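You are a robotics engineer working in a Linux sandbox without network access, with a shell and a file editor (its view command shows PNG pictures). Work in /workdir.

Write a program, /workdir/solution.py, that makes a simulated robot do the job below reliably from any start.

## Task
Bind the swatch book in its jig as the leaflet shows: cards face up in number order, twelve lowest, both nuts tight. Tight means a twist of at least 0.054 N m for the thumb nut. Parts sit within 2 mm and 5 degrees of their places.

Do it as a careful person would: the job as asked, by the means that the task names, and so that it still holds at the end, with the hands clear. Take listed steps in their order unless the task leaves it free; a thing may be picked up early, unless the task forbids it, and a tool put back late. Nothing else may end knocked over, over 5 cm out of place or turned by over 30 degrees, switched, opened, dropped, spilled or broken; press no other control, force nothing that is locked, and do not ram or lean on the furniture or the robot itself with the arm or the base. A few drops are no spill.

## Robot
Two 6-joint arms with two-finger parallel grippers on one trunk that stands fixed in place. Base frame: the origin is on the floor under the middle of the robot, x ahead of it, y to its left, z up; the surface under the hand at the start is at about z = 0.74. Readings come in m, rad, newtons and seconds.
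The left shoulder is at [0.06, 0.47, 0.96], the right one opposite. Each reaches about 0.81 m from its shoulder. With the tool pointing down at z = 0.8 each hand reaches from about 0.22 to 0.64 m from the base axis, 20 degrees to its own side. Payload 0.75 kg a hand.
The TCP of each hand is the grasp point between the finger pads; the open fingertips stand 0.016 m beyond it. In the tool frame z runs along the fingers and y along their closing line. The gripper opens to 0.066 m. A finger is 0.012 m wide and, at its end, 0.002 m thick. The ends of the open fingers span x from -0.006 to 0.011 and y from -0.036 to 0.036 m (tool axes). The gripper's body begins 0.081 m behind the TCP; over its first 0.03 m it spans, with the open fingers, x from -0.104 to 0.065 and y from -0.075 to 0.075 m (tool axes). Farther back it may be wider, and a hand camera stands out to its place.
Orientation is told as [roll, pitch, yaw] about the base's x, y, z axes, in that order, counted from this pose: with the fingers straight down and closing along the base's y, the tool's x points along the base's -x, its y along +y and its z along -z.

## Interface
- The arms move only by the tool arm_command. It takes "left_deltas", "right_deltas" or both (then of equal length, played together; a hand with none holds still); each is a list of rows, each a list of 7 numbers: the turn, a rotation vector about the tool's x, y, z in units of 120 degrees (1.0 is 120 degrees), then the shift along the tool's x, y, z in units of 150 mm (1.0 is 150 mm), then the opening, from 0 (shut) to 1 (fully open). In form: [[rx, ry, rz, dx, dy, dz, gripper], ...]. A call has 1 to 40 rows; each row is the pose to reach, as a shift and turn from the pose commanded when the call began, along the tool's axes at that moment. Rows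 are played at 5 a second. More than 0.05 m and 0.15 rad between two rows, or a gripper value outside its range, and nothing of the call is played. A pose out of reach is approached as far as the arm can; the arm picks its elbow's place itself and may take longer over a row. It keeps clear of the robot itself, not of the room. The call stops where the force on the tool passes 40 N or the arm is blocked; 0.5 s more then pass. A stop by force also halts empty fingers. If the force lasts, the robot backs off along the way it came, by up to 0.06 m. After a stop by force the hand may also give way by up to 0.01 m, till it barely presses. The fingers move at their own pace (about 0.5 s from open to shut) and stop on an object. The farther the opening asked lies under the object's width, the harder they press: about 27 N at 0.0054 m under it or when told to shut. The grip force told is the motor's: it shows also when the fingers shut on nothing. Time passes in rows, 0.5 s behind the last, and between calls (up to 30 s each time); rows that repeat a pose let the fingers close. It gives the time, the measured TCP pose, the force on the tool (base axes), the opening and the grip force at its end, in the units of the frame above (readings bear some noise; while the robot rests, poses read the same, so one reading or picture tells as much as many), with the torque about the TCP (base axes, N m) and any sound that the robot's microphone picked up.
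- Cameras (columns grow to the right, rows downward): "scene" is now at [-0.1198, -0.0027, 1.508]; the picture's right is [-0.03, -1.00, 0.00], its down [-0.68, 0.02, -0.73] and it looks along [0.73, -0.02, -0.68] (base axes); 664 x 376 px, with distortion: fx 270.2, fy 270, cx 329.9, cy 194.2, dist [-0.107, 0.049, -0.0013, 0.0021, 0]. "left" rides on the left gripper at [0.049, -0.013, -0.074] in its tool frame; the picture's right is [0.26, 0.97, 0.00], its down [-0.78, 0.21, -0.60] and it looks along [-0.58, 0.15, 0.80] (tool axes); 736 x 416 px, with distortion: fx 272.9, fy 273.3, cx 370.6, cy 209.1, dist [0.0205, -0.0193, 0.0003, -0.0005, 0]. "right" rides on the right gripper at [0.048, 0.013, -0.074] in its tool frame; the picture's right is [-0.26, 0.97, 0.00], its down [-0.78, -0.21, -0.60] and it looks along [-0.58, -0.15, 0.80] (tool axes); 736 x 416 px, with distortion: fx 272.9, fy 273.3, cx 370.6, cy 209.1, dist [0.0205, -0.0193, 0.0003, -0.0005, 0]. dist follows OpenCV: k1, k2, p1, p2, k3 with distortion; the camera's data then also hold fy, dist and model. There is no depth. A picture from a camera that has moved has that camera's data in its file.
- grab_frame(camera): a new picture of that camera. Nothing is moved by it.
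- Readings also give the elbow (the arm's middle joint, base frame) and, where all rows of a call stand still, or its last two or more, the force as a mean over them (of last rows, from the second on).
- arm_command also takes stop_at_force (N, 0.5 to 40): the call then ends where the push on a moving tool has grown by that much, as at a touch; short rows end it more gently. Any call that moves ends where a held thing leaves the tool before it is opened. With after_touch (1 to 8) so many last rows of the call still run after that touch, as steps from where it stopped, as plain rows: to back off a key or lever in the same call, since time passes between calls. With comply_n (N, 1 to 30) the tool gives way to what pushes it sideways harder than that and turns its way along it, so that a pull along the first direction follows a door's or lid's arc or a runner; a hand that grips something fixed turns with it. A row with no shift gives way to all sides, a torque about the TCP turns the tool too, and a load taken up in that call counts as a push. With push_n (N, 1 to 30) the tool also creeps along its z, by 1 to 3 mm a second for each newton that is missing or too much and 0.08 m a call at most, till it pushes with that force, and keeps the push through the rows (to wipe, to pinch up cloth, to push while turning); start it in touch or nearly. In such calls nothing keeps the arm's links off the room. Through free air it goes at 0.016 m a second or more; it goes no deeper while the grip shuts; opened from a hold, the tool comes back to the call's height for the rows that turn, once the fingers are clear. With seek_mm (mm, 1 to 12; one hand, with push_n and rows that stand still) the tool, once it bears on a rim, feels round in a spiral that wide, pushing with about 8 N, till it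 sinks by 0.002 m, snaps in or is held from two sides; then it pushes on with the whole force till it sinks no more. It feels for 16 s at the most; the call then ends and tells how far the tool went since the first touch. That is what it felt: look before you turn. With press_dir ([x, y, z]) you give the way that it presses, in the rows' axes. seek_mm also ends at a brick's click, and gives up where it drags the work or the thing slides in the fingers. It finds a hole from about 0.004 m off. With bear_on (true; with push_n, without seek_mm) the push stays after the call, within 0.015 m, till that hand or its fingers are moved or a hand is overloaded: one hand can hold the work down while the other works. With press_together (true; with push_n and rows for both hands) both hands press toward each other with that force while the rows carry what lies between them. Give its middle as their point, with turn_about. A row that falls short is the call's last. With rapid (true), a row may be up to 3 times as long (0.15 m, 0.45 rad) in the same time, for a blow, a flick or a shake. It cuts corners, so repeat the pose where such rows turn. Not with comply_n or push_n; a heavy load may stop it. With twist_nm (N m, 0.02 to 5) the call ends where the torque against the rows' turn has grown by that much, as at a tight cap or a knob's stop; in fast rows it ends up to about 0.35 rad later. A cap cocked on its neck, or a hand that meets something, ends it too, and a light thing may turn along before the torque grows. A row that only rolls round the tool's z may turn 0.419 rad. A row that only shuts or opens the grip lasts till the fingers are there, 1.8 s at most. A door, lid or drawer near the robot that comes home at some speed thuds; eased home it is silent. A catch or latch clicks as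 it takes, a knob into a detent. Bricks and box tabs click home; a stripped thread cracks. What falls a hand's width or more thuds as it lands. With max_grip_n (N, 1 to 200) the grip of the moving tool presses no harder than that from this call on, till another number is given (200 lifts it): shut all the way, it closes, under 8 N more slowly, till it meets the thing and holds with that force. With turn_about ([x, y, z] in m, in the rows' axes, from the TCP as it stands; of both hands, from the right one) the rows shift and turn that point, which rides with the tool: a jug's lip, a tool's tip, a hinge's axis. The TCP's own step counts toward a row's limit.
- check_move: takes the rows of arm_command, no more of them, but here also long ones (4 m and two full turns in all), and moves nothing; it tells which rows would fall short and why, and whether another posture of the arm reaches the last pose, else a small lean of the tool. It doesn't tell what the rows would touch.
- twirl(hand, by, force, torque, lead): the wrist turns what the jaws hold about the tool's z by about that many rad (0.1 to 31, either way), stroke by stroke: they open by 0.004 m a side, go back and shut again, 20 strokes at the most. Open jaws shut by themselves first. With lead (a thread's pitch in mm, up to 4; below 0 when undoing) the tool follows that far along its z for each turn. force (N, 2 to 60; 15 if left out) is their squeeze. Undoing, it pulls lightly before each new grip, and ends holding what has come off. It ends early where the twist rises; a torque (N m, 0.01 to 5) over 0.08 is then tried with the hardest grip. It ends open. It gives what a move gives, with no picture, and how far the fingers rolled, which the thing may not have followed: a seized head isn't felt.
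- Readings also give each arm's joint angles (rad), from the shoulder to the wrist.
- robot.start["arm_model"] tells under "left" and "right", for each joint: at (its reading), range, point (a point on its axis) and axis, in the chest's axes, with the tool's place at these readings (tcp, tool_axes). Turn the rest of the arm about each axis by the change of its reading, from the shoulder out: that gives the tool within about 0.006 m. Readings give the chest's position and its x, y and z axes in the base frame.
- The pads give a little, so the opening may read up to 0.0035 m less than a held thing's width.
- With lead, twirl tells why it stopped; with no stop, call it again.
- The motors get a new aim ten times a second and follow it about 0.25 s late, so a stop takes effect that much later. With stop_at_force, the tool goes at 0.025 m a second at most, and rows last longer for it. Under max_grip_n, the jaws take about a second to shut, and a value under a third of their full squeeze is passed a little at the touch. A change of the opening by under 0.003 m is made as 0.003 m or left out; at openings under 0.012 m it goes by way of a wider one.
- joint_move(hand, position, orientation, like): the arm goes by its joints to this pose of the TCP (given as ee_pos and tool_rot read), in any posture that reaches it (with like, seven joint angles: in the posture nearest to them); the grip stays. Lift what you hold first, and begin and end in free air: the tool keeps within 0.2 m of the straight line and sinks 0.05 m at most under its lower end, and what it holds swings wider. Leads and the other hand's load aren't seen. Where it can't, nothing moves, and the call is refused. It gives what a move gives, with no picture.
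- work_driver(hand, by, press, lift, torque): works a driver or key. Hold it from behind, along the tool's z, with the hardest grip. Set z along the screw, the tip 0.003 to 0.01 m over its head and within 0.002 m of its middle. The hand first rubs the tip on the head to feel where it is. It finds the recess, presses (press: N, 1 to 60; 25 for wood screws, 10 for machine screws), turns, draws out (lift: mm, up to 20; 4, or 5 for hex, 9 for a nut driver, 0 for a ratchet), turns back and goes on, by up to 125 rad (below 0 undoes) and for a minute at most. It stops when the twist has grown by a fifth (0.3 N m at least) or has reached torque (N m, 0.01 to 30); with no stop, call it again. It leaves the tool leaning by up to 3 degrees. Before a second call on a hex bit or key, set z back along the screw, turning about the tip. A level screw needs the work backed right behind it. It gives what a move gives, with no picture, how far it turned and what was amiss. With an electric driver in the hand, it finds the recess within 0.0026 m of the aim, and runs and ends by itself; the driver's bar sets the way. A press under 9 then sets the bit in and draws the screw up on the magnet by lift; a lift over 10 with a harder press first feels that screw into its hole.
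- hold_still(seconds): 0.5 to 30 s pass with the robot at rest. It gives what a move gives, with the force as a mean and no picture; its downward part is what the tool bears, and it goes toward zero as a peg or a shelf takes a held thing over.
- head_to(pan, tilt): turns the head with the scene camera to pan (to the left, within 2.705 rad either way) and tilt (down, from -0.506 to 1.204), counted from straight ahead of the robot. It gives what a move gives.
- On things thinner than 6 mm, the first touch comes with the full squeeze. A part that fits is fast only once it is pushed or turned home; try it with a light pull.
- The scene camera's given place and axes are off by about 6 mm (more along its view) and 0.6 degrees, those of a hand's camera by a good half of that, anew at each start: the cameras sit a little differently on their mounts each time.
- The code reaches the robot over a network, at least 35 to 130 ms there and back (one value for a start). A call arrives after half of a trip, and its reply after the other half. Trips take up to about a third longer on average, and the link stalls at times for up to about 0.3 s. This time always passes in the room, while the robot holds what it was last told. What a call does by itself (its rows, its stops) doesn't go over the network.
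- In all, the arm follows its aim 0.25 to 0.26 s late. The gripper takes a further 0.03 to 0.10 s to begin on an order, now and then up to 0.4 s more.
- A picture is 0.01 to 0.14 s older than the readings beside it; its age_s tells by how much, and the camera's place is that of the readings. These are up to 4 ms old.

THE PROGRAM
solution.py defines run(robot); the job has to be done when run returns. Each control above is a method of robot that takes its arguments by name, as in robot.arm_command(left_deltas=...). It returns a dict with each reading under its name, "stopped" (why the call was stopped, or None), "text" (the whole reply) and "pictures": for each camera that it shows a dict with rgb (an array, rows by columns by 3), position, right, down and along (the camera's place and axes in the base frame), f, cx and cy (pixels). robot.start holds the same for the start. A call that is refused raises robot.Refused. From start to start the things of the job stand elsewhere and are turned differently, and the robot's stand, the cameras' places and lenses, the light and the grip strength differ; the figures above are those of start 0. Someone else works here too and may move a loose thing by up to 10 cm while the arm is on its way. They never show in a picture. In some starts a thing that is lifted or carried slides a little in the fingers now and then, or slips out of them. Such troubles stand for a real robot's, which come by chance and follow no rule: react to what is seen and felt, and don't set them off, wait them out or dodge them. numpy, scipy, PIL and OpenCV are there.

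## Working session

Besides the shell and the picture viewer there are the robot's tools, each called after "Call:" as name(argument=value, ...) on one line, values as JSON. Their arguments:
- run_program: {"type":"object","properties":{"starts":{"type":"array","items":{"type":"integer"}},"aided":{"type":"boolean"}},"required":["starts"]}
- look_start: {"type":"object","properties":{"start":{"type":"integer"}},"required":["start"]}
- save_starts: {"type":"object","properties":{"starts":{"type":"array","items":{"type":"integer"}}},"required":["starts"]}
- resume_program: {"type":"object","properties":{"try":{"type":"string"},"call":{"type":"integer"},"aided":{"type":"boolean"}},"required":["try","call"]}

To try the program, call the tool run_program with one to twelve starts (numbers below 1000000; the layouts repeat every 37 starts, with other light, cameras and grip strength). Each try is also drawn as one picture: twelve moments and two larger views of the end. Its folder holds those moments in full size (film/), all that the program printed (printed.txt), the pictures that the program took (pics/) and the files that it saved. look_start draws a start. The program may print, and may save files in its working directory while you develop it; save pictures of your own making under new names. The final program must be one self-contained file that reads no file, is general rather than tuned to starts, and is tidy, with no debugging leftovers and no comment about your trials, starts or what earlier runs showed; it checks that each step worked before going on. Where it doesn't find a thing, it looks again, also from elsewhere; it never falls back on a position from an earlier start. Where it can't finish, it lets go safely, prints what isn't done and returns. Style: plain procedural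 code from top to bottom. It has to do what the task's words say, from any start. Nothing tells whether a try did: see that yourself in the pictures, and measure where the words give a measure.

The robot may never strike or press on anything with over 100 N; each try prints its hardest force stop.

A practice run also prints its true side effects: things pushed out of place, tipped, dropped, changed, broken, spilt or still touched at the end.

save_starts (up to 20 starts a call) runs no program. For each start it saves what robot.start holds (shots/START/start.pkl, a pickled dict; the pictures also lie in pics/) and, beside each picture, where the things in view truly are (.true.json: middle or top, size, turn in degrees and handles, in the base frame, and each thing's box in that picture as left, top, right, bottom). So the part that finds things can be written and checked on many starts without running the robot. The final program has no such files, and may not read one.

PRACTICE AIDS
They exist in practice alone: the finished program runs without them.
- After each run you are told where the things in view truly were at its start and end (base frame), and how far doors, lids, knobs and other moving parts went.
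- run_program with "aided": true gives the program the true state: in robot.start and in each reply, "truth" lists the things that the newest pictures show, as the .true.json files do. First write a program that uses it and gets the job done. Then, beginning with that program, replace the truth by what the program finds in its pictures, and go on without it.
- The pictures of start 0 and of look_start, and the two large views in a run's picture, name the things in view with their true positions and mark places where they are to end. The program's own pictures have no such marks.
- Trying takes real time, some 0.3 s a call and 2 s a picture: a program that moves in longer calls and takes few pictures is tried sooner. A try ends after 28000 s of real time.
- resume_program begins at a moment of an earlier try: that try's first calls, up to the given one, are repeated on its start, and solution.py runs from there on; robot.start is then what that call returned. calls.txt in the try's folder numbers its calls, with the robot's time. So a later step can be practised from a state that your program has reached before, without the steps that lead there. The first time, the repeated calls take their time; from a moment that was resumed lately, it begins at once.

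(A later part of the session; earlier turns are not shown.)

```bash
cd /workdir && ls && wc -l src/*.py
```

```text
__pycache__
an1.py
an2.py
an3.py
an4.py
an5.py
an6.py
an7.py
an8.py
book.py
boxfit.py
build.sh
col.pkl
dev.py
fing.pkl
fing.py
lay.py
lg.sh
main_dev.py
mont.py
pics
reach.py
rect.py
res.sh
runs
shots
show.py
solution.py
src
start0
t1.py
t2.py
t3.py
t4.py
t5.py
t6.py
t7.py
t8.py
t9.py
tab.py
vis.py
   97 src/a_head.py
  220 src/b_arm.py
  212 src/c_vision.py
  150 src/d_shapes.py
  109 src/e_survey.py
  120 src/f_find.py
  127 src/g_plan.py
  170 src/h_hand.py
  182 src/i_job.py
 1387 total
```

```bash
cd /workdir && cat src/a_head.py src/b_arm.py
```

```text
"""Bind the swatch book in its jig: back cover, cards 12 to 1, front cover, spine bar, two thumb nuts.

Lengths are in metres and poses are 4 x 4 matrices in the base frame.  A flat part's frame lies in the
middle of its upper face, with x toward the spine and z up.
"""
import itertools
from types import SimpleNamespace

import cv2
import numpy as np
from scipy.optimize import least_squares, linear_sum_assignment
from scipy.spatial.transform import Rotation

MM = 0.001
DEG = np.pi / 180
UP = np.array([0.0, 0.0, 1.0])
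TABLE = 0.74


class Record(SimpleNamespace):
    """Named values; two records are equal only if they are the same."""
    __eq__, __ne__, __hash__ = object.__eq__, object.__ne__, object.__hash__


class Trouble(Exception):
    """A step cannot be finished."""


class Moved(Trouble):
    """A thing was found, but not quite where the plan has it."""


# ---------------------------------------------------------------- geometry

inv = np.linalg.inv
norm = np.linalg.norm


def turn(vector):
    return cv2.Rodrigues(np.asarray(vector, float))[0]


def turn_vector(R):
    return Rotation.from_matrix(R).as_rotvec()


def pose(place=(0, 0, 0), R=np.eye(3)):
    T = np.eye(4)
    T[:3, :3], T[:3, 3] = R, place
    return T


def level_pose(x, y, z, yaw):
    return pose((x, y, z), turn(UP * yaw))


def shifted(T, x=0.0, y=0.0, z=0.0):
    """T moved along the base's axes."""
    return pose(T[:3, 3] + (x, y, z), T[:3, :3])


def nudged(T, step):
    """T moved by step[:3] and turned about its own origin by step[3:], both in the base's axes."""
    return pose(T[:3, 3] + step[:3], turn(step[3:6]) @ T[:3, :3])


def difference(A, B):
    """The step that nudges B into A."""
    return np.r_[A[:3, 3] - B[:3, 3], turn_vector(A[:3, :3] @ B[:3, :3].T)]


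def apply(T, points):
    return np.asarray(points, float) @ T[:3, :3].T + T[:3, 3]


def unit(v):
    return v / np.maximum(norm(v, axis=-1, keepdims=True), 1e-12)


def wrap(angle):
    return (angle + np.pi) % (2 * np.pi) - np.pi


def yaw_of(T):
    return np.arctan2(T[1, 0], T[0, 0])


def tilt_of(T):
    return np.arccos(np.clip(abs(T[2, 2]), 0, 1))


def turn_onto(a, b):
    """The shortest turn that takes direction a to direction b, as a vector."""
    axis = np.cross(a, b)
    return unit(axis) * np.arctan2(norm(axis), a @ b)


# ---------------------------------------------------------------- the arms

JOINTS = [0, 1, 3, 4, 5, 6]                     # the third of the seven readings is no joint
FINGERS_DOWN = np.diag([1.0, -1.0, -1.0])       # tool axes at yaw 0
WRIST = 0.2                                     # from the wrist's centre to the TCP
REACH = 0.592                                   # from the shoulder to the wrist's centre, elbow still bent
FULL_OPENING = 0.066
TIP = np.array([3.5, 0.0, 15.5]) * MM           # middle between the fingertips, tool frame
FREE_AIR = TABLE + 0.1                          # over the posts and nuts of the book in its jig


def read_pose(reply, side):
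    R = Rotation.from_euler("xyz", reply[side + "_tool_rot"]).as_matrix() @ np.diag([-1.0, 1.0, -1.0])
    return pose(reply[side + "_ee_pos"], R)


def camera_pose(picture):
    axes = np.stack([picture["right"], picture["down"], picture["along"]], 1)
    return pose(picture["position"], Rotation.from_matrix(axes).as_matrix())


def make_arm(robot, side):
    start = robot.start
    model, chest = start["arm_model"][side], np.array(start["chest position"])
    arm = Record(robot=robot, side=side, home=np.array(model["at"])[JOINTS],
                 limits=np.array(model["range"])[JOINTS], points=np.array(model["point"])[JOINTS] + chest,
                 axes=unit(np.array(model["axis"])[JOINTS]),
                 tool=pose(model["tcp"] + chest, Rotation.from_matrix(np.array(model["tool_axes"]).T).as_matrix()),
                 aim=read_pose(start, side), grip=FULL_OPENING, held=None, in_hand=None)
    arm.shoulder = arm.points[1]
    arm.nominal_mount = inv(arm.aim) @ camera_pose(start["pictures"][side])
    set_errors(arm, np.zeros(18))
    # A joint rests at its aim minus bias, and short of that by slack; both are learnt on the way.
    arm.bias, arm.slack = np.array([[0, -0.4, 0.3, 0, -0.2, 0], [0.3, 0.7, 0.55, 0.2, 0.25, 0.3]]) * DEG
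    take_reading(arm, start)
    return arm


def set_errors(arm, errors):
    """Take on 18 corrections: of the arm's footing, of its joints' zeros and of its camera's mount."""
    arm.footing = nudged(pose(arm.shoulder), errors[:6]) @ pose(-arm.shoulder)
    arm.errors, arm.zeros = errors, errors[6:12]
    arm.mount = nudged(arm.nominal_mount, errors[12:])


def forward(arm, q):
    """The tool's pose at joint angles q, and the Jacobian there."""
    T, axes, points = np.eye(4), np.empty((6, 3)), np.empty((6, 3))
    for k in range(6):
        axes[k], points[k] = T[:3, :3] @ arm.axes[k], T[:3, :3] @ arm.points[k] + T[:3, 3]
        R = turn(arm.axes[k] * (q[k] - arm.home[k]))
        T = T @ pose(arm.points[k] - R @ arm.points[k], R)
    T = T @ arm.tool
    return T, np.vstack([np.cross(axes, T[:3, 3] - points).T, axes.T])


def inverse(arm, T, q):
    """The joint angles near q that give pose T, or come closest to it."""
    for _ in range(25):
        now, J = forward(arm, q)
        miss = difference(T, now)
        if np.abs(miss).max() < 1e-5:
            break
        step = np.linalg.solve(J.T @ J + 1e-6 * np.eye(6), J.T @ miss)
        q = np.clip(q + step / max(1.0, np.abs(step).max() / 0.4), *arm.limits.T + [[0.05], [-0.05]])
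    return q


def true_pose(arm, q):
    return arm.footing @ forward(arm, q + arm.zeros)[0]


def joints_for(arm, T, q):
    return inverse(arm, inv(arm.footing) @ T, q + arm.zeros) - arm.zeros


def take_reading(arm, reply):
    arm.q = inverse(arm, read_pose(reply, arm.side), np.array(reply[arm.side + "_joint angles"])[JOINTS])
    arm.T = true_pose(arm, arm.q)
    arm.opening = reply[arm.side + "_opening"]
    arm.reply = reply


def wrist_centre(T):
    return T[:3, 3] - WRIST * T[:3, 2]


def stretch(arm, T):
    return norm(wrist_centre(T) - arm.shoulder)


def hand_pose(tips, yaw, lean=(0, 0, 0)):
    """The pose with the fingertips at a point, the camera on the side of yaw, then leant by a turn vector."""
    R = turn(lean) @ turn(UP * yaw) @ FINGERS_DOWN
    return pose(np.asarray(tips) - R @ TIP, R)


def roll_and_lean(arm, T):
    """A hand pose as the wrist's roll away from its middle position, and the lean."""
    lean = turn_onto(-UP, T[:3, 2])
    inward = arm.shoulder - wrist_centre(T)
    return wrap(yaw_of(turn(-lean) @ T[:3, :3]) - np.arctan2(inward[1], inward[0])), lean


def leant_into_reach(arm, T, pivot, limit=REACH - 0.02):
    """T leant away from the shoulder, about a point, as far as it takes to reach it."""
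    axis = unit(np.cross(pivot - arm.shoulder, UP))
    for angle in np.arange(0, 56, 2) * DEG:
        leant = pose(pivot, turn(axis * angle)) @ pose(-pivot) @ T
        if stretch(arm, leant) <= limit:
            break
    return leant


def way_between(arm, A, B, step):
    """Poses on a straight way from A to B.  The hand rolls the way round that its wrist allows."""
    (roll_a, lean_a), (roll_b, lean_b) = roll_and_lean(arm, A), roll_and_lean(arm, B)
    yaw_a, yaw_b = (yaw_of(turn(-lean) @ T[:3, :3]) for lean, T in ((lean_a, A), (lean_b, B)))
    swing = roll_b - roll_a + wrap(yaw_b - yaw_a - roll_b + roll_a)
    tips_a, tips_b = apply(A, TIP), apply(B, TIP)
    count = int(max(norm(tips_b - tips_a) / step, np.hypot(swing, norm(lean_b - lean_a)) / 0.09)) + 1
    return [hand_pose(tips_a + t * (tips_b - tips_a), yaw_a + t * swing, lean_a + t * (lean_b - lean_a))
            for t in np.arange(1, count + 1) / count]


def play(arm, aims, **options):
    """Command the aims in turn, with rows put between those that are too far apart."""
    path = [arm.aim]
    for aim in aims:
        last, step = path[-1], difference(aim, path[-1])
        count = int(max(norm(step[:3]) / 0.045, norm(step[3:]) / 0.14)) + 1
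        path += [nudged(last, step * k / count) for k in range(1, count + 1)]
    for first in range(1, len(path), 40):
        part = path[first:first + 40]
        steps = [inv(arm.aim) @ aim for aim in part]
        rows = [[*map(float, np.r_[turn_vector(S[:3, :3]) / (120 * DEG), S[:3, 3] / 0.15]), arm.grip / FULL_OPENING]
                for S in steps]
        reply = arm.robot.arm_command(**{arm.side + "_deltas": rows}, **options)
        take_reading(arm, reply)
        arm.aim = part[-1]
        if reply["stopped"]:
            arm.aim = forward(arm, arm.q + arm.bias)[0]
            raise Trouble(f"the {arm.side} arm stopped: {reply['stopped']}")


def joint_way(arm, goals, step):
    """Joint angles along straight ways through the goals."""
    way, T = [arm.q], arm.T
    for goal in goals:
        for waypoint in way_between(arm, T, goal, step):
            way.append(joints_for(arm, waypoint, way[-1]))
        T = goal
    return way[1:]


def move(arm, *goals, step=0.03):
    """Go briskly through the goals.  The hand ends some millimetres off."""
    play(arm, [forward(arm, q + arm.bias)[0] for q in joint_way(arm, goals, step)])


def creep(arm, goal, step=2.5 * MM, free=True):
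    """Go slowly to a goal, leading each joint by what friction holds it back.  Moves in free air teach that lead."""
    way = joint_way(arm, [goal], step)
    sense = np.tanh((way[-1] - arm.q) / (0.07 * DEG))
    play(arm, [forward(arm, q + arm.bias + arm.slack * sense)[0] for q in way])
    if free:
        lag = np.clip(way[-1] - arm.q, -0.6 * DEG, 0.6 * DEG)
        arm.bias = np.clip(arm.bias + 0.28 * lag, -1.5 * DEG, 1.5 * DEG)
        arm.slack = np.clip(arm.slack + 0.22 * lag * sense, 0.1 * DEG, 1.3 * DEG)


def off_by(goal, T, points=TIP, weights=1.0):
    """How far points of something at T are from where the goal has them."""
    return norm((apply(goal, points) - apply(T, points)) * weights, axis=-1).max()


def settle(arm, goal, tolerance=1.5 * MM, points=TIP, tries=6):
    """Creep until the readings have the hand at the goal; the height counts for less."""
    for _ in range(tries):
        creep(arm, goal)
        if off_by(goal, arm.T, points, (1, 1, 0.4)) < tolerance:
            return


def lower(arm, goal, step=2.5 * MM):
    """Creep down to a goal at which the hand may touch something, and press a little if it falls short."""
    creep(arm, goal, step, free=False)
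    short = arm.T[2, 3] - goal[2, 3]
    if short > 0.7 * MM:
        creep(arm, shifted(goal, z=-min(short, 2.5 * MM)), free=False)


def set_grip(arm, opening, force=200):
    arm.grip = float(np.clip(opening, 0, FULL_OPENING))
    play(arm, [arm.aim], max_grip_n=force)


def aloft(arm, T):
    """T raised until the fingertips, and what they hold, pass over everything."""
    lowest = apply(T, TIP)[2]
    if arm.held:
        lowest = min(lowest, apply(T @ arm.in_hand, corners_of(arm.held.shape))[:, 2].min())
    return shifted(T, z=max(0.0, FREE_AIR - lowest))


def park(arm):
    """Draw the hand up and out of the way of the other arm."""
    rest = hand_pose((0.3, arm.shoulder[1], 0.95), np.pi)
    if norm(rest[:3, 3] - arm.T[:3, 3]) > 0.03:
        move(arm, aloft(arm, arm.T), rest, step=0.04)


def travel(job, arm, goal):
    """Bring a hand to a pose by way of free air, with the other arm parked."""
    for other in job.arms:
        if other is not arm:
            park(other)
    move(arm, aloft(arm, arm.T), aloft(arm, goal), goal)
```

```bash
cd /workdir && cat src/c_vision.py src/d_shapes.py
```

```text
# ---------------------------------------------------------------- pictures

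CONTRAST = 0.04                                 # a channel's change per pixel that counts as a clear edge

# One finger in the tool frame, y counted from its inner face: three straight edges and the corners of its hull.
FINGER_EDGES = np.array([[[8.9, 3.5, 13.1], [14.3, 14.2, -12.8]], [[0.0, -0.1, 15.4], [6.0, -0.1, 15.4]],
                         [[-17.4, 4.3, -30.0], [-2.9, 0.3, 10.5]]]) * MM
FINGER_HULLS = [np.array([[8.3, 2.3, 16], [8.3, 0, 16], [-1, 0, 16], [22, 31, -53], [-27, 0, -62], [22, 0, -53]]) * MM,
                np.array([[25, 0, -45], [30, 0, -53], [26, 28, -45], [31, 28, -53], [0, 36, -75], [-27, 0, -62],
                          [5, 0, -80]]) * MM]


def make_view(picture, T):
    rgb = picture["rgb"].astype(np.float32)
    return Record(lens=picture, T=T, rgb=rgb, free=np.ones(rgb.shape[:2], np.uint8), channels={})


def hand_view(arm):
    """A picture from the hand's camera, with the fingers masked out."""
    view = make_view(arm.robot.grab_frame(camera=arm.side)["pictures"][arm.side], arm.T @ arm.mount)
    view.arm, view.q, view.tool, view.opening = arm, arm.q, arm.T, arm.opening
    for hull, side in itertools.product(FINGER_HULLS, (1, -1)):
        mask_out(view, apply(arm.T, (hull + (0, arm.opening / 2, 0)) * (1, side, 1)), 4)
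    return view


def scene_view(robot):
    picture = robot.grab_frame(camera="scene")["pictures"]["scene"]
    return make_view(picture, camera_pose(picture))


def project(view, points):
    """Pixels of points in the base frame."""
    p = (points - view.T[:3, 3]) @ view.T[:3, :3]
    x, y = (p[..., k] / np.maximum(p[..., 2], 1e-3) for k in (0, 1))
    lens = view.lens
    k1, k2, p1, p2, k3 = lens["dist"]
    r = np.minimum(x * x + y * y, 3.0)
    radial = 1 + r * (k1 + r * (k2 + r * k3))
    xc, yc = np.clip(x, -2, 2), np.clip(y, -2, 2)
    u = lens["cx"] + lens["f"] * (x * radial + 2 * p1 * xc * yc + p2 * (r + 2 * xc * xc))
    v = lens["cy"] + lens["fy"] * (y * radial + 2 * p2 * xc * yc + p1 * (r + 2 * yc * yc))
    return np.clip(np.stack([u, v], -1), -2e4, 2e4)


def sample(image, pixels):
    """Values of an image at a two-dimensional array of pixels; zero outside it."""
    return cv2.remap(image, pixels.astype(np.float32), None, cv2.INTER_LINEAR)


def mask_out(view, corners, margin):
    """Mark the convex body with these corners as hiding what is behind it."""
    points = np.concatenate([a + np.linspace(0, 1, 8)[:, None] * (b - a) for a, b in itertools.combinations(corners, 2)])
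    points = points[(points - view.T[:3, 3]) @ view.T[:3, 2] > 5 * MM]
    hull = cv2.convexHull(project(view, points).round().astype(np.int32))
    cv2.fillConvexPoly(view.free, hull, 0)
    cv2.polylines(view.free, [hull], True, 0, 2 * margin)


def channel(view, name):
    """The picture in colour, or as one number a pixel in which a material stands out as high."""
    if name not in view.channels:
        smooth = cv2.GaussianBlur(view.rgb, (0, 0), 0.7) / 255
        r, g, b = cv2.split(smooth)
        view.channels[name] = {"colour": lambda: smooth,
                               "white": lambda: np.minimum(np.minimum(r, g), b),
                               "dark": lambda: 1 - np.maximum(np.maximum(r, g), b),
                               "navy": lambda: 1.5 * (b - r) / (b + r + 0.12),
                               "red": lambda: 2.5 * (r - g) / (r + g + 0.12),
                               "brass": lambda: (g - b) / (g + b + 0.12)}[name]()
    return view.channels[name]


def unhidden(view, pixels):
    return sample(view.free.astype(np.float32), pixels) > 0.99


def patch(view, name, T, box):
    """A channel's values over a rectangle of a part's face, as far as that is in sight."""
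    x, y = np.meshgrid(np.linspace(*box[:2], 24), np.linspace(*box[2:], 12))
    pixels = project(view, apply(T, np.stack([x, y, 0 * x], -1)))
    return sample(channel(view, name), pixels)[unhidden(view, pixels)]


# ---------------------------------------------------------------- finding a shape in a picture

def find_pattern(view, shape, name, centre, span):
    """Match a shape's pattern in a channel as seen from above, on the level of a centre and within span of it.

    Gives the poses that match, the best first.
    """
    grid, yaws = shape.grid, shape.yaws
    half = int(shape.radius / grid) + 1
    xs, ys = (centre[k] + grid * np.arange(-int(span / grid) - half, int(span / grid) + half + 1) for k in (0, 1))
    pixels = project(view, np.stack(np.broadcast_arrays(xs[:, None], ys[None], centre[2]), -1))
    seen = unhidden(view, pixels).astype(np.float32)
    image = sample(channel(view, name), pixels) * seen
    u, v = np.mgrid[-half:half + 1, -half:half + 1] * grid
    scores = []
    for yaw in yaws:
        value, weight = shape.pattern(u * np.cos(yaw) + v * np.sin(yaw), v * np.cos(yaw) - u * np.sin(yaw))
        n, a, aa, b, bb, ab = (cv2.matchTemplate(i, (weight * k).astype(np.float32), cv2.TM_CCORR) for i, k in (
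            (seen, 1), (image, 1), (image * image, 1), (seen, value), (seen, value * value), (image, value)))
        n = np.maximum(n, 1.0)
        spread = (aa - a * a / n + n * CONTRAST ** 2) * (bb - b * b / n + n * 0.003)
        scores.append((ab - a * b / n) / np.sqrt(np.maximum(spread, 1e-9)) * np.minimum(1, n / weight.sum() / 0.5))
    best, which = np.max(scores, 0), np.argmax(scores, 0)
    size = 2 * (half // 3) + 1
    peaks = np.argwhere((best == cv2.dilate(best, np.ones((size, size)))) & (best > 0.3))
    return [level_pose(xs[i + half], ys[j + half], centre[2], yaws[which[i, j]])
            for i, j in sorted(peaks, key=lambda peak: -best[tuple(peak)])]


def line_edge(a, b, spacing=3 * MM):
    """Points and directions along an edge.  Seen from the camera, the higher values lie to an edge's left."""
    a, b = np.asarray(a, float), np.asarray(b, float)
    count = max(2, int(norm(b - a) / spacing))
    return np.hstack([a + (np.arange(count)[:, None] + 0.5) / count * (b - a), np.tile(unit(b - a), (count, 1))])


def ring_edge(centre, radius, count):
    angle = np.linspace(0, 2 * np.pi, count, endpoint=False)[:, None]
    out = np.hstack([np.cos(angle), np.sin(angle), 0 * angle])
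    return np.hstack([centre + radius * out, np.cross(UP, out)])


def cylinder_edges(top, radius, height, eye, count):
    """The outline of an upright cylinder as seen from an eye."""
    ring, down = ring_edge(top, radius, count), UP * height
    near = ((ring[:, :2] - top[:2]) * (eye[:2] - ring[:, :2])).sum(1) > 0
    ring[near, :3] -= down
    spacing = 2 * np.pi * radius / count * norm(eye - top) / max(norm((eye - top)[:2]), 1 * MM)
    side = radius * unit(np.cross(UP, eye - top))
    if spacing > height / 2:
        return ring
    return np.vstack([ring, line_edge(top - side, top - side - down, spacing),
                      line_edge(top + side - down, top + side, spacing)])


def box_edges(x0, x1, y0, y1, z=0.0, eye=None, depth=0.0, spacing=3 * MM):
    """The rim of a rectangle; with an eye, the outline of the box of that depth under it."""
    corners = np.array([[x1, y0, z], [x1, y1, z], [x0, y1, z], [x0, y0, z]])
    edges = []
    for a, b in zip(corners, np.roll(corners, -1, 0)):
        near = eye is not None and np.cross(b - a, UP) @ (eye - a) > 0
        edges.append(line_edge(a - UP * depth * near, b - UP * depth * near, spacing))
    return np.vstack(edges)


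def flipped(edges):
    return edges * (1, 1, 1, -1, -1, -1)


def measure_edges(view, name, edges, T, radius):
    """Look for edges in a channel, within a radius of where pose T has them.

    Gives, for the points in sight, their places in the shape, their pixels as found, their normals and strengths.
    """
    at = project(view, apply(T, edges[:, :3]))
    along = unit(project(view, apply(T, edges[:, :3] + 0.1 * MM * edges[:, 3:])) - at)
    normal = np.stack([along[:, 1], -along[:, 0]], 1)
    offsets = np.arange(-radius - 1, radius + 1.01, 0.5)
    pixels = at[:, None] + normal[:, None] * offsets[:, None]
    free, profile = unhidden(view, pixels), sample(channel(view, name), pixels)
    slope = profile[:, 2:] - profile[:, :-2]
    slope = (norm(slope, axis=2) if name == "colour" else slope) * (free[:, 2:] & free[:, :-2]) / CONTRAST
    nearness = 1 - 0.6 * (offsets[2:-2] / radius) ** 2
    crest = (slope[:, 1:-1] >= slope[:, :-2]) & (slope[:, 1:-1] >= slope[:, 2:])
    k = (np.tanh(slope[:, 1:-1] / 3) * crest * nearness).argmax(1) + 1
    low, peak, high = (slope[np.arange(len(k)), k + d] for d in (-1, 0, 1))
    offset = offsets[k + 1] + np.clip(0.25 * (low - high) / np.minimum(low - 2 * peak + high, -1e-6), -0.5, 0.5)
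    middle = len(offsets) // 2
    seen = free[:, middle - 3:middle + 4].all(1)
    return Record(view=view, points=edges[seen, :3], pixels=(at + normal * offset[:, None])[seen], normals=normal[seen],
                  strength=(peak * crest[np.arange(len(k)), k - 1])[seen], count=len(edges))


def fit_edges(views, shape, guess, doubt, close=False):
    """The pose that lays the shape's edges on those in the views.  doubt is the guess's standard error, six numbers.

    The result also tells what share of the edges is in sight, what share of those was found, and the fit's information.
    Of a thing close by, the edges are sought farther off and a whole kind of them may be out of sight.
    """
    T, kinds = guess, len(shape.channels)
    swell = np.zeros(kinds)                     # by how many pixels each channel's high areas spread
    prior = np.diag(np.r_[doubt, [0.4] * kinds] ** -2.0)
    for radius in (14, 9, 5, 3, 2, 2) if close else (8, 5, 3, 2, 2):
        found = [measure_edges(view, name, edges, T, radius) for view in views
                 for name, edges in zip(shape.channels, shape.edges(apply(inv(T), view.T[:3, 3])))]
        strength = np.concatenate([f.strength for f in found])
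        kind = np.eye(kinds)[np.concatenate([np.full(len(f.points), k % kinds) for k, f in enumerate(found)])]
        if len(strength) < 6:
            return Record(T=guess, seen=0.0, support=0.0, information=prior[:6, :6])

        def misses(T):
            return kind @ swell + np.concatenate([((project(f.view, apply(T, f.points)) - f.pixels) * f.normals).sum(1)
                                                  for f in found])

        miss = misses(T)
        J = np.column_stack([(misses(nudged(T, step)) - miss) / 1e-5 for step in 1e-5 * np.eye(6)] + [kind])
        for scale in (radius / 2, radius / 3, radius / 4):
            weight = np.clip(strength, 0, 1) ** 2 / (1 + (miss / scale) ** 2) ** 2 / (2 * scale) ** 2
            information = J.T @ (J * weight[:, None])
            step = -np.linalg.solve(information + prior, J.T @ (weight * miss) + prior @ np.r_[difference(T, guess), swell])
            T, swell = nudged(T, step), swell + step[6:]
            miss = misses(T)
    good = (np.abs(miss) < 1.0 + 0.4 * (close or len(views) > 1)) & (strength > 0.5)
    support = ((good @ kind + 1 + 3 * close) / (kind.sum(0) + 2 + 2 * close)).min()
    return Record(T=T, seen=len(good) / sum(f.count for f in found), support=(support + good.mean()) / 2 if close else support,
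                  information=inv(inv(information + prior)[:6, :6]) - prior[:6, :6])


# ---------------------------------------------------------------- the things of the job

LENGTH, WIDTH, THICK = 130 * MM, 56 * MM, 3 * MM                # of cards and covers
HOLES = np.array([[54, 18, 0], [54, -18, 0]]) * MM
HOLE_RADIUS = 3.25 * MM
POST_HEIGHT, POST_RADIUS = 50 * MM, 2.5 * MM
BAR_THICK, NUT_HEIGHT, NUT_RADIUS = 4 * MM, 10 * MM, 7.2 * MM
JIG_BASE, JIG_BED, JIG_WALLS = 18 * MM, 10 * MM, 16 * MM        # the base's height, and heights over the base
BOARD_TOP, RAIL_TOP = TABLE + 6 * MM, TABLE + 14 * MM
ON_RAILS = RAIL_TOP + THICK

# Rectangles in a part's frame: x from, x to, y from, y to.
PLATE = np.array([-LENGTH, LENGTH, -WIDTH, WIDTH]) / 2
SWATCH = np.array([-37, 39, -23.2, 12.8]) * MM
COVER_PICTURE = np.array([-56.5, 0, -20.4, 20.4]) * MM
BAR_PLATE = np.array([-9, 9, -28, 28]) * MM
JIG_PLATE = np.array([-85, 85, -60, 60]) * MM
JIG_STRIPE = np.array([76, 81, -34, 34]) * MM


def inside(x, y, box, margin=0.0):
    return (x > box[0] - margin) & (x < box[1] + margin) & (y > box[2] - margin) & (y < box[3] + margin)


def hole_edges(holes):
    return np.vstack([ring_edge(hole, HOLE_RADIUS, 16) for hole in holes])


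def post_edges(eye, stack=0.0):
    """The outline of the back cover's posts above a stack of that height."""
    height = POST_HEIGHT - 0.5 * MM
    return np.vstack([cylinder_edges(hole + UP * height, POST_RADIUS, height - stack, eye, 12) for hole in HOLES])


def stripe_edges(eye):
    """The outline of the jig's red stripe, as far as the wall beside it leaves it in sight."""
    edges = box_edges(*JIG_STRIPE, spacing=2 * MM)
    at_wall_top = edges[:, 0] + (eye[0] - edges[:, 0]) * JIG_WALLS / max(eye[2], 2 * JIG_WALLS)
    return edges[(at_wall_top > 73 * MM) | (np.arange(len(edges)) == 0)]


def card_pattern(x, y):
    ink = inside(x, y, SWATCH) * np.interp(x, SWATCH[:2] * (1, -0.4), (0.3, 0.7))
    ink += 0.25 * inside(x, y, np.array([-61, -44, -14, 9]) * MM)
    return 0.4 + 0.6 * inside(x, y, PLATE) - ink, inside(x, y, PLATE, 7 * MM)


def bar_pattern(x, y):
    return inside(x, y, BAR_PLATE) * 1.0, inside(x, y, BAR_PLATE, 4 * MM) & (np.hypot(x, abs(y) - 18 * MM) > 4 * MM)


def nut_pattern(x, y):
    r = np.hypot(x, y)
    return (r < NUT_RADIUS) * np.where(r < 3 * MM, 0.6, 1.0), r < NUT_RADIUS + 6 * MM


def finger_shape(opening):
    edges = np.vstack([line_edge(b, a, 2 * MM) for a, b in FINGER_EDGES + (0, opening / 2, 0)])
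    return Record(channels=["dark"], edges=lambda eye: [np.vstack([edges, flipped(edges) * (1, -1, 1, 1, -1, 1)])])


def posts_shape(stack):
    return Record(channels=["colour"], edges=lambda eye: [post_edges(eye, stack)])


def brass_share(view, T, box):
    """How much of a rectangle looks like brass, be it yellow or agleam."""
    brass, dark = patch(view, "brass", T, box), patch(view, "dark", T, box)
    return ((brass > 0.25) | ((dark < 0.2) & (brass > -0.02))).sum() / max(len(brass), 1)


def navy_share(view, T, box):
    navy = patch(view, "navy", T, box)
    return (navy > 0.15).sum() / max(len(navy), 1)


def corners_of(shape):
    return np.array([(x, y, z) for x in shape.box[:2] for y in shape.box[2:] for z in (0, -shape.thick)])


def rectangle(x, y, length, width):
    return np.array([x - length / 2, x + length / 2, y - width / 2, y + width / 2]) * MM


def grip(x, y, yaw, width, depths, cost=0.0, firm=True, inset=0, room=10):
    """Where the fingers go on a part, the camera's side, and how deep under its face they may go, the best first.

    Only a firm grip serves to put the part into the book.  The tips go on by the inset; room is how much wider they open.
    """
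    return Record(at=np.array([x, y, 0.0]) * MM, yaw=yaw * DEG, width=width * MM, depths=np.array(depths) * MM, cost=cost,
                  firm=firm, inset=inset * MM, opening=min((width + room) * MM, FULL_OPENING))


# A shape is found by its pattern (values, and where they count) in some channels, on a grid and at some yaws.  It is
# fitted by one set of edges for each of its channels, and known by its stuff.  Its tops are rectangles at some heights.
ALL_ROUND = np.arange(0, 360, 15) * DEG
PLATE_GRIPS = [grip(x, 0, 0, 56, (6, 4.5, 3), abs(x - 25) / 40) for x in (25, 10, -5, -25)]
CARD = Record(
    pattern=card_pattern, found_in=["white"], radius=80 * MM, grid=4 * MM, yaws=ALL_ROUND, channels=["white"],
    edges=lambda eye: [np.vstack([box_edges(*PLATE), flipped(hole_edges(HOLES)),
                                  flipped(box_edges(*SWATCH, spacing=5 * MM))])],
    stuff=lambda view, T: 1.0, tops=[(0, PLATE)], box=PLATE, thick=THICK, grips=PLATE_GRIPS, force=10)
FRONT = Record(
    pattern=lambda x, y: (1.0 * inside(x, y, PLATE) - inside(x, y, COVER_PICTURE), inside(x, y, PLATE, 7 * MM)),
    found_in=["navy"], radius=80 * MM, grid=4 * MM, yaws=ALL_ROUND, channels=["navy", "white"],
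    edges=lambda eye: [box_edges(*PLATE, eye=eye, depth=THICK), box_edges(*COVER_PICTURE)],
    stuff=lambda view, T: navy_share(view, T, rectangle(32, 0, 56, 50)), tops=[(0, PLATE)], box=PLATE,
    thick=THICK, grips=PLATE_GRIPS, force=10)
BACK = Record(
    pattern=lambda x, y: (1.0 * inside(x, y, PLATE), inside(x, y, PLATE, 10 * MM)),
    found_in=["navy"], radius=84 * MM, grid=4 * MM, yaws=ALL_ROUND[:12], channels=["navy", "colour"],
    edges=lambda eye: [box_edges(*PLATE, eye=eye, depth=THICK), post_edges(eye)],
    stuff=lambda view, T: navy_share(view, T, 0.9 * PLATE) ** 2,
    tops=[(0, PLATE)] + [(z * MM, rectangle(54, y, 5, 5)) for y in (18, -18) for z in (20, 35, 50)],
    box=PLATE, thick=THICK, grips=[grip(54, 0, yaw, 41, (-28, -36), 0, yaw == 0, 12, 22) for yaw in (0, 180)]
    + [grip(54, y, yaw, 5, (-30, -38), 1.5, False, 12, 18) for y in (18, -18) for yaw in range(0, 360, 30)], force=20)
BAR = Record(
    pattern=bar_pattern, found_in=["brass", "dark"], radius=35 * MM, grid=2 * MM, yaws=ALL_ROUND[:12],
    channels=["colour", "colour"],
    edges=lambda eye: [box_edges(*BAR_PLATE, eye=eye, depth=BAR_THICK, spacing=2 * MM), hole_edges(HOLES * (0, 1, 0))],
    stuff=lambda view, T: brass_share(view, T, 0.85 * BAR_PLATE), tops=[(0, BAR_PLATE)], box=BAR_PLATE, thick=BAR_THICK,
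    grips=[grip(0, y, yaw, 18, (5, 4), abs(y) / 8, room=14) for y in (0, 10, -10, 20, -20) for yaw in (90, 270)]
    + [grip(0, 0, yaw, 56, (5, 4), 0.5) for yaw in (0, 180)], force=20)
NUT = Record(
    pattern=nut_pattern, found_in=["brass", "dark", "white"], radius=14 * MM, grid=1 * MM, yaws=[0.0],
    channels=["colour", "dark"],
    edges=lambda eye: [cylinder_edges(np.zeros(3), NUT_RADIUS, NUT_HEIGHT, eye, 32), ring_edge(np.zeros(3), 2.5 * MM, 16)],
    stuff=lambda view, T: brass_share(view, T, rectangle(0, 0, 10, 10)),
    tops=[(0, rectangle(0, 0, a, b)) for a, b in ((14, 6), (11, 11), (6, 14))], box=rectangle(0, 0, 14, 14),
    thick=NUT_HEIGHT, grips=[grip(0, 0, yaw, 14, (7.5, 6, 4.5), room=14) for yaw in range(0, 360, 20)], force=15)
JIG = Record(
    pattern=lambda x, y: (0.4 * inside(x, y, JIG_PLATE) + inside(x, y, JIG_STRIPE), inside(x, y, JIG_PLATE, 12 * MM)),
    found_in=["red"], radius=120 * MM, grid=4 * MM, yaws=np.arange(0, 360, 10) * DEG, channels=["red", "red"],
    edges=lambda eye: [box_edges(*JIG_PLATE, eye=eye, depth=JIG_BASE), stripe_edges(eye)],
    stuff=lambda view, T: 1.0, box=JIG_PLATE, thick=JIG_BASE,
    tops=[(0, JIG_PLATE), (JIG_BED, rectangle(0, 0, 130, 48))] + [(JIG_WALLS, rectangle(x, 0, 5, 68)) for x in (69.5, -69.5)]
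    + [(JIG_WALLS, rectangle(x, y, 14, 4)) for x in (60, -60) for y in (32, -32)],
    grips=[grip(x, 0, yaw, 48, (-1.5,), abs(x) / 30, room=18) for x in (0, 20, -20, 35, -35) for yaw in (0, 180)], force=200)
SLOTS = np.array([150, 82]) * MM                # from card to card on a board
RAILS = [(x + side * 45, y) for x in (75, -75) for y in (123, 41, -41, -123) for side in (1, -1)]
SHORT_RAILS = [(x, y) for x, y in RAILS if y < 100] + [(53, 123), (97, 123)]     # of the board with the covers
LEAFLET = Record(tops=[(z * MM, rectangle(0, -z / 4 - 50, 340, 100)) for z in (40, 80, 120, 160, 240)], radius=0.25)


def board_shape(rails):
    box = rectangle(0, 0, 300, 322)
    return Record(tops=[(0, box)] + [(RAIL_TOP - BOARD_TOP, rectangle(x, y, 8, 44)) for x, y in rails], box=box, radius=0.23,
                  grips=[grip(x, y, yaw, 8, (-2,), abs(x) / 30, room=18) for x, y in rails for yaw in (90, 270)], force=200)
```

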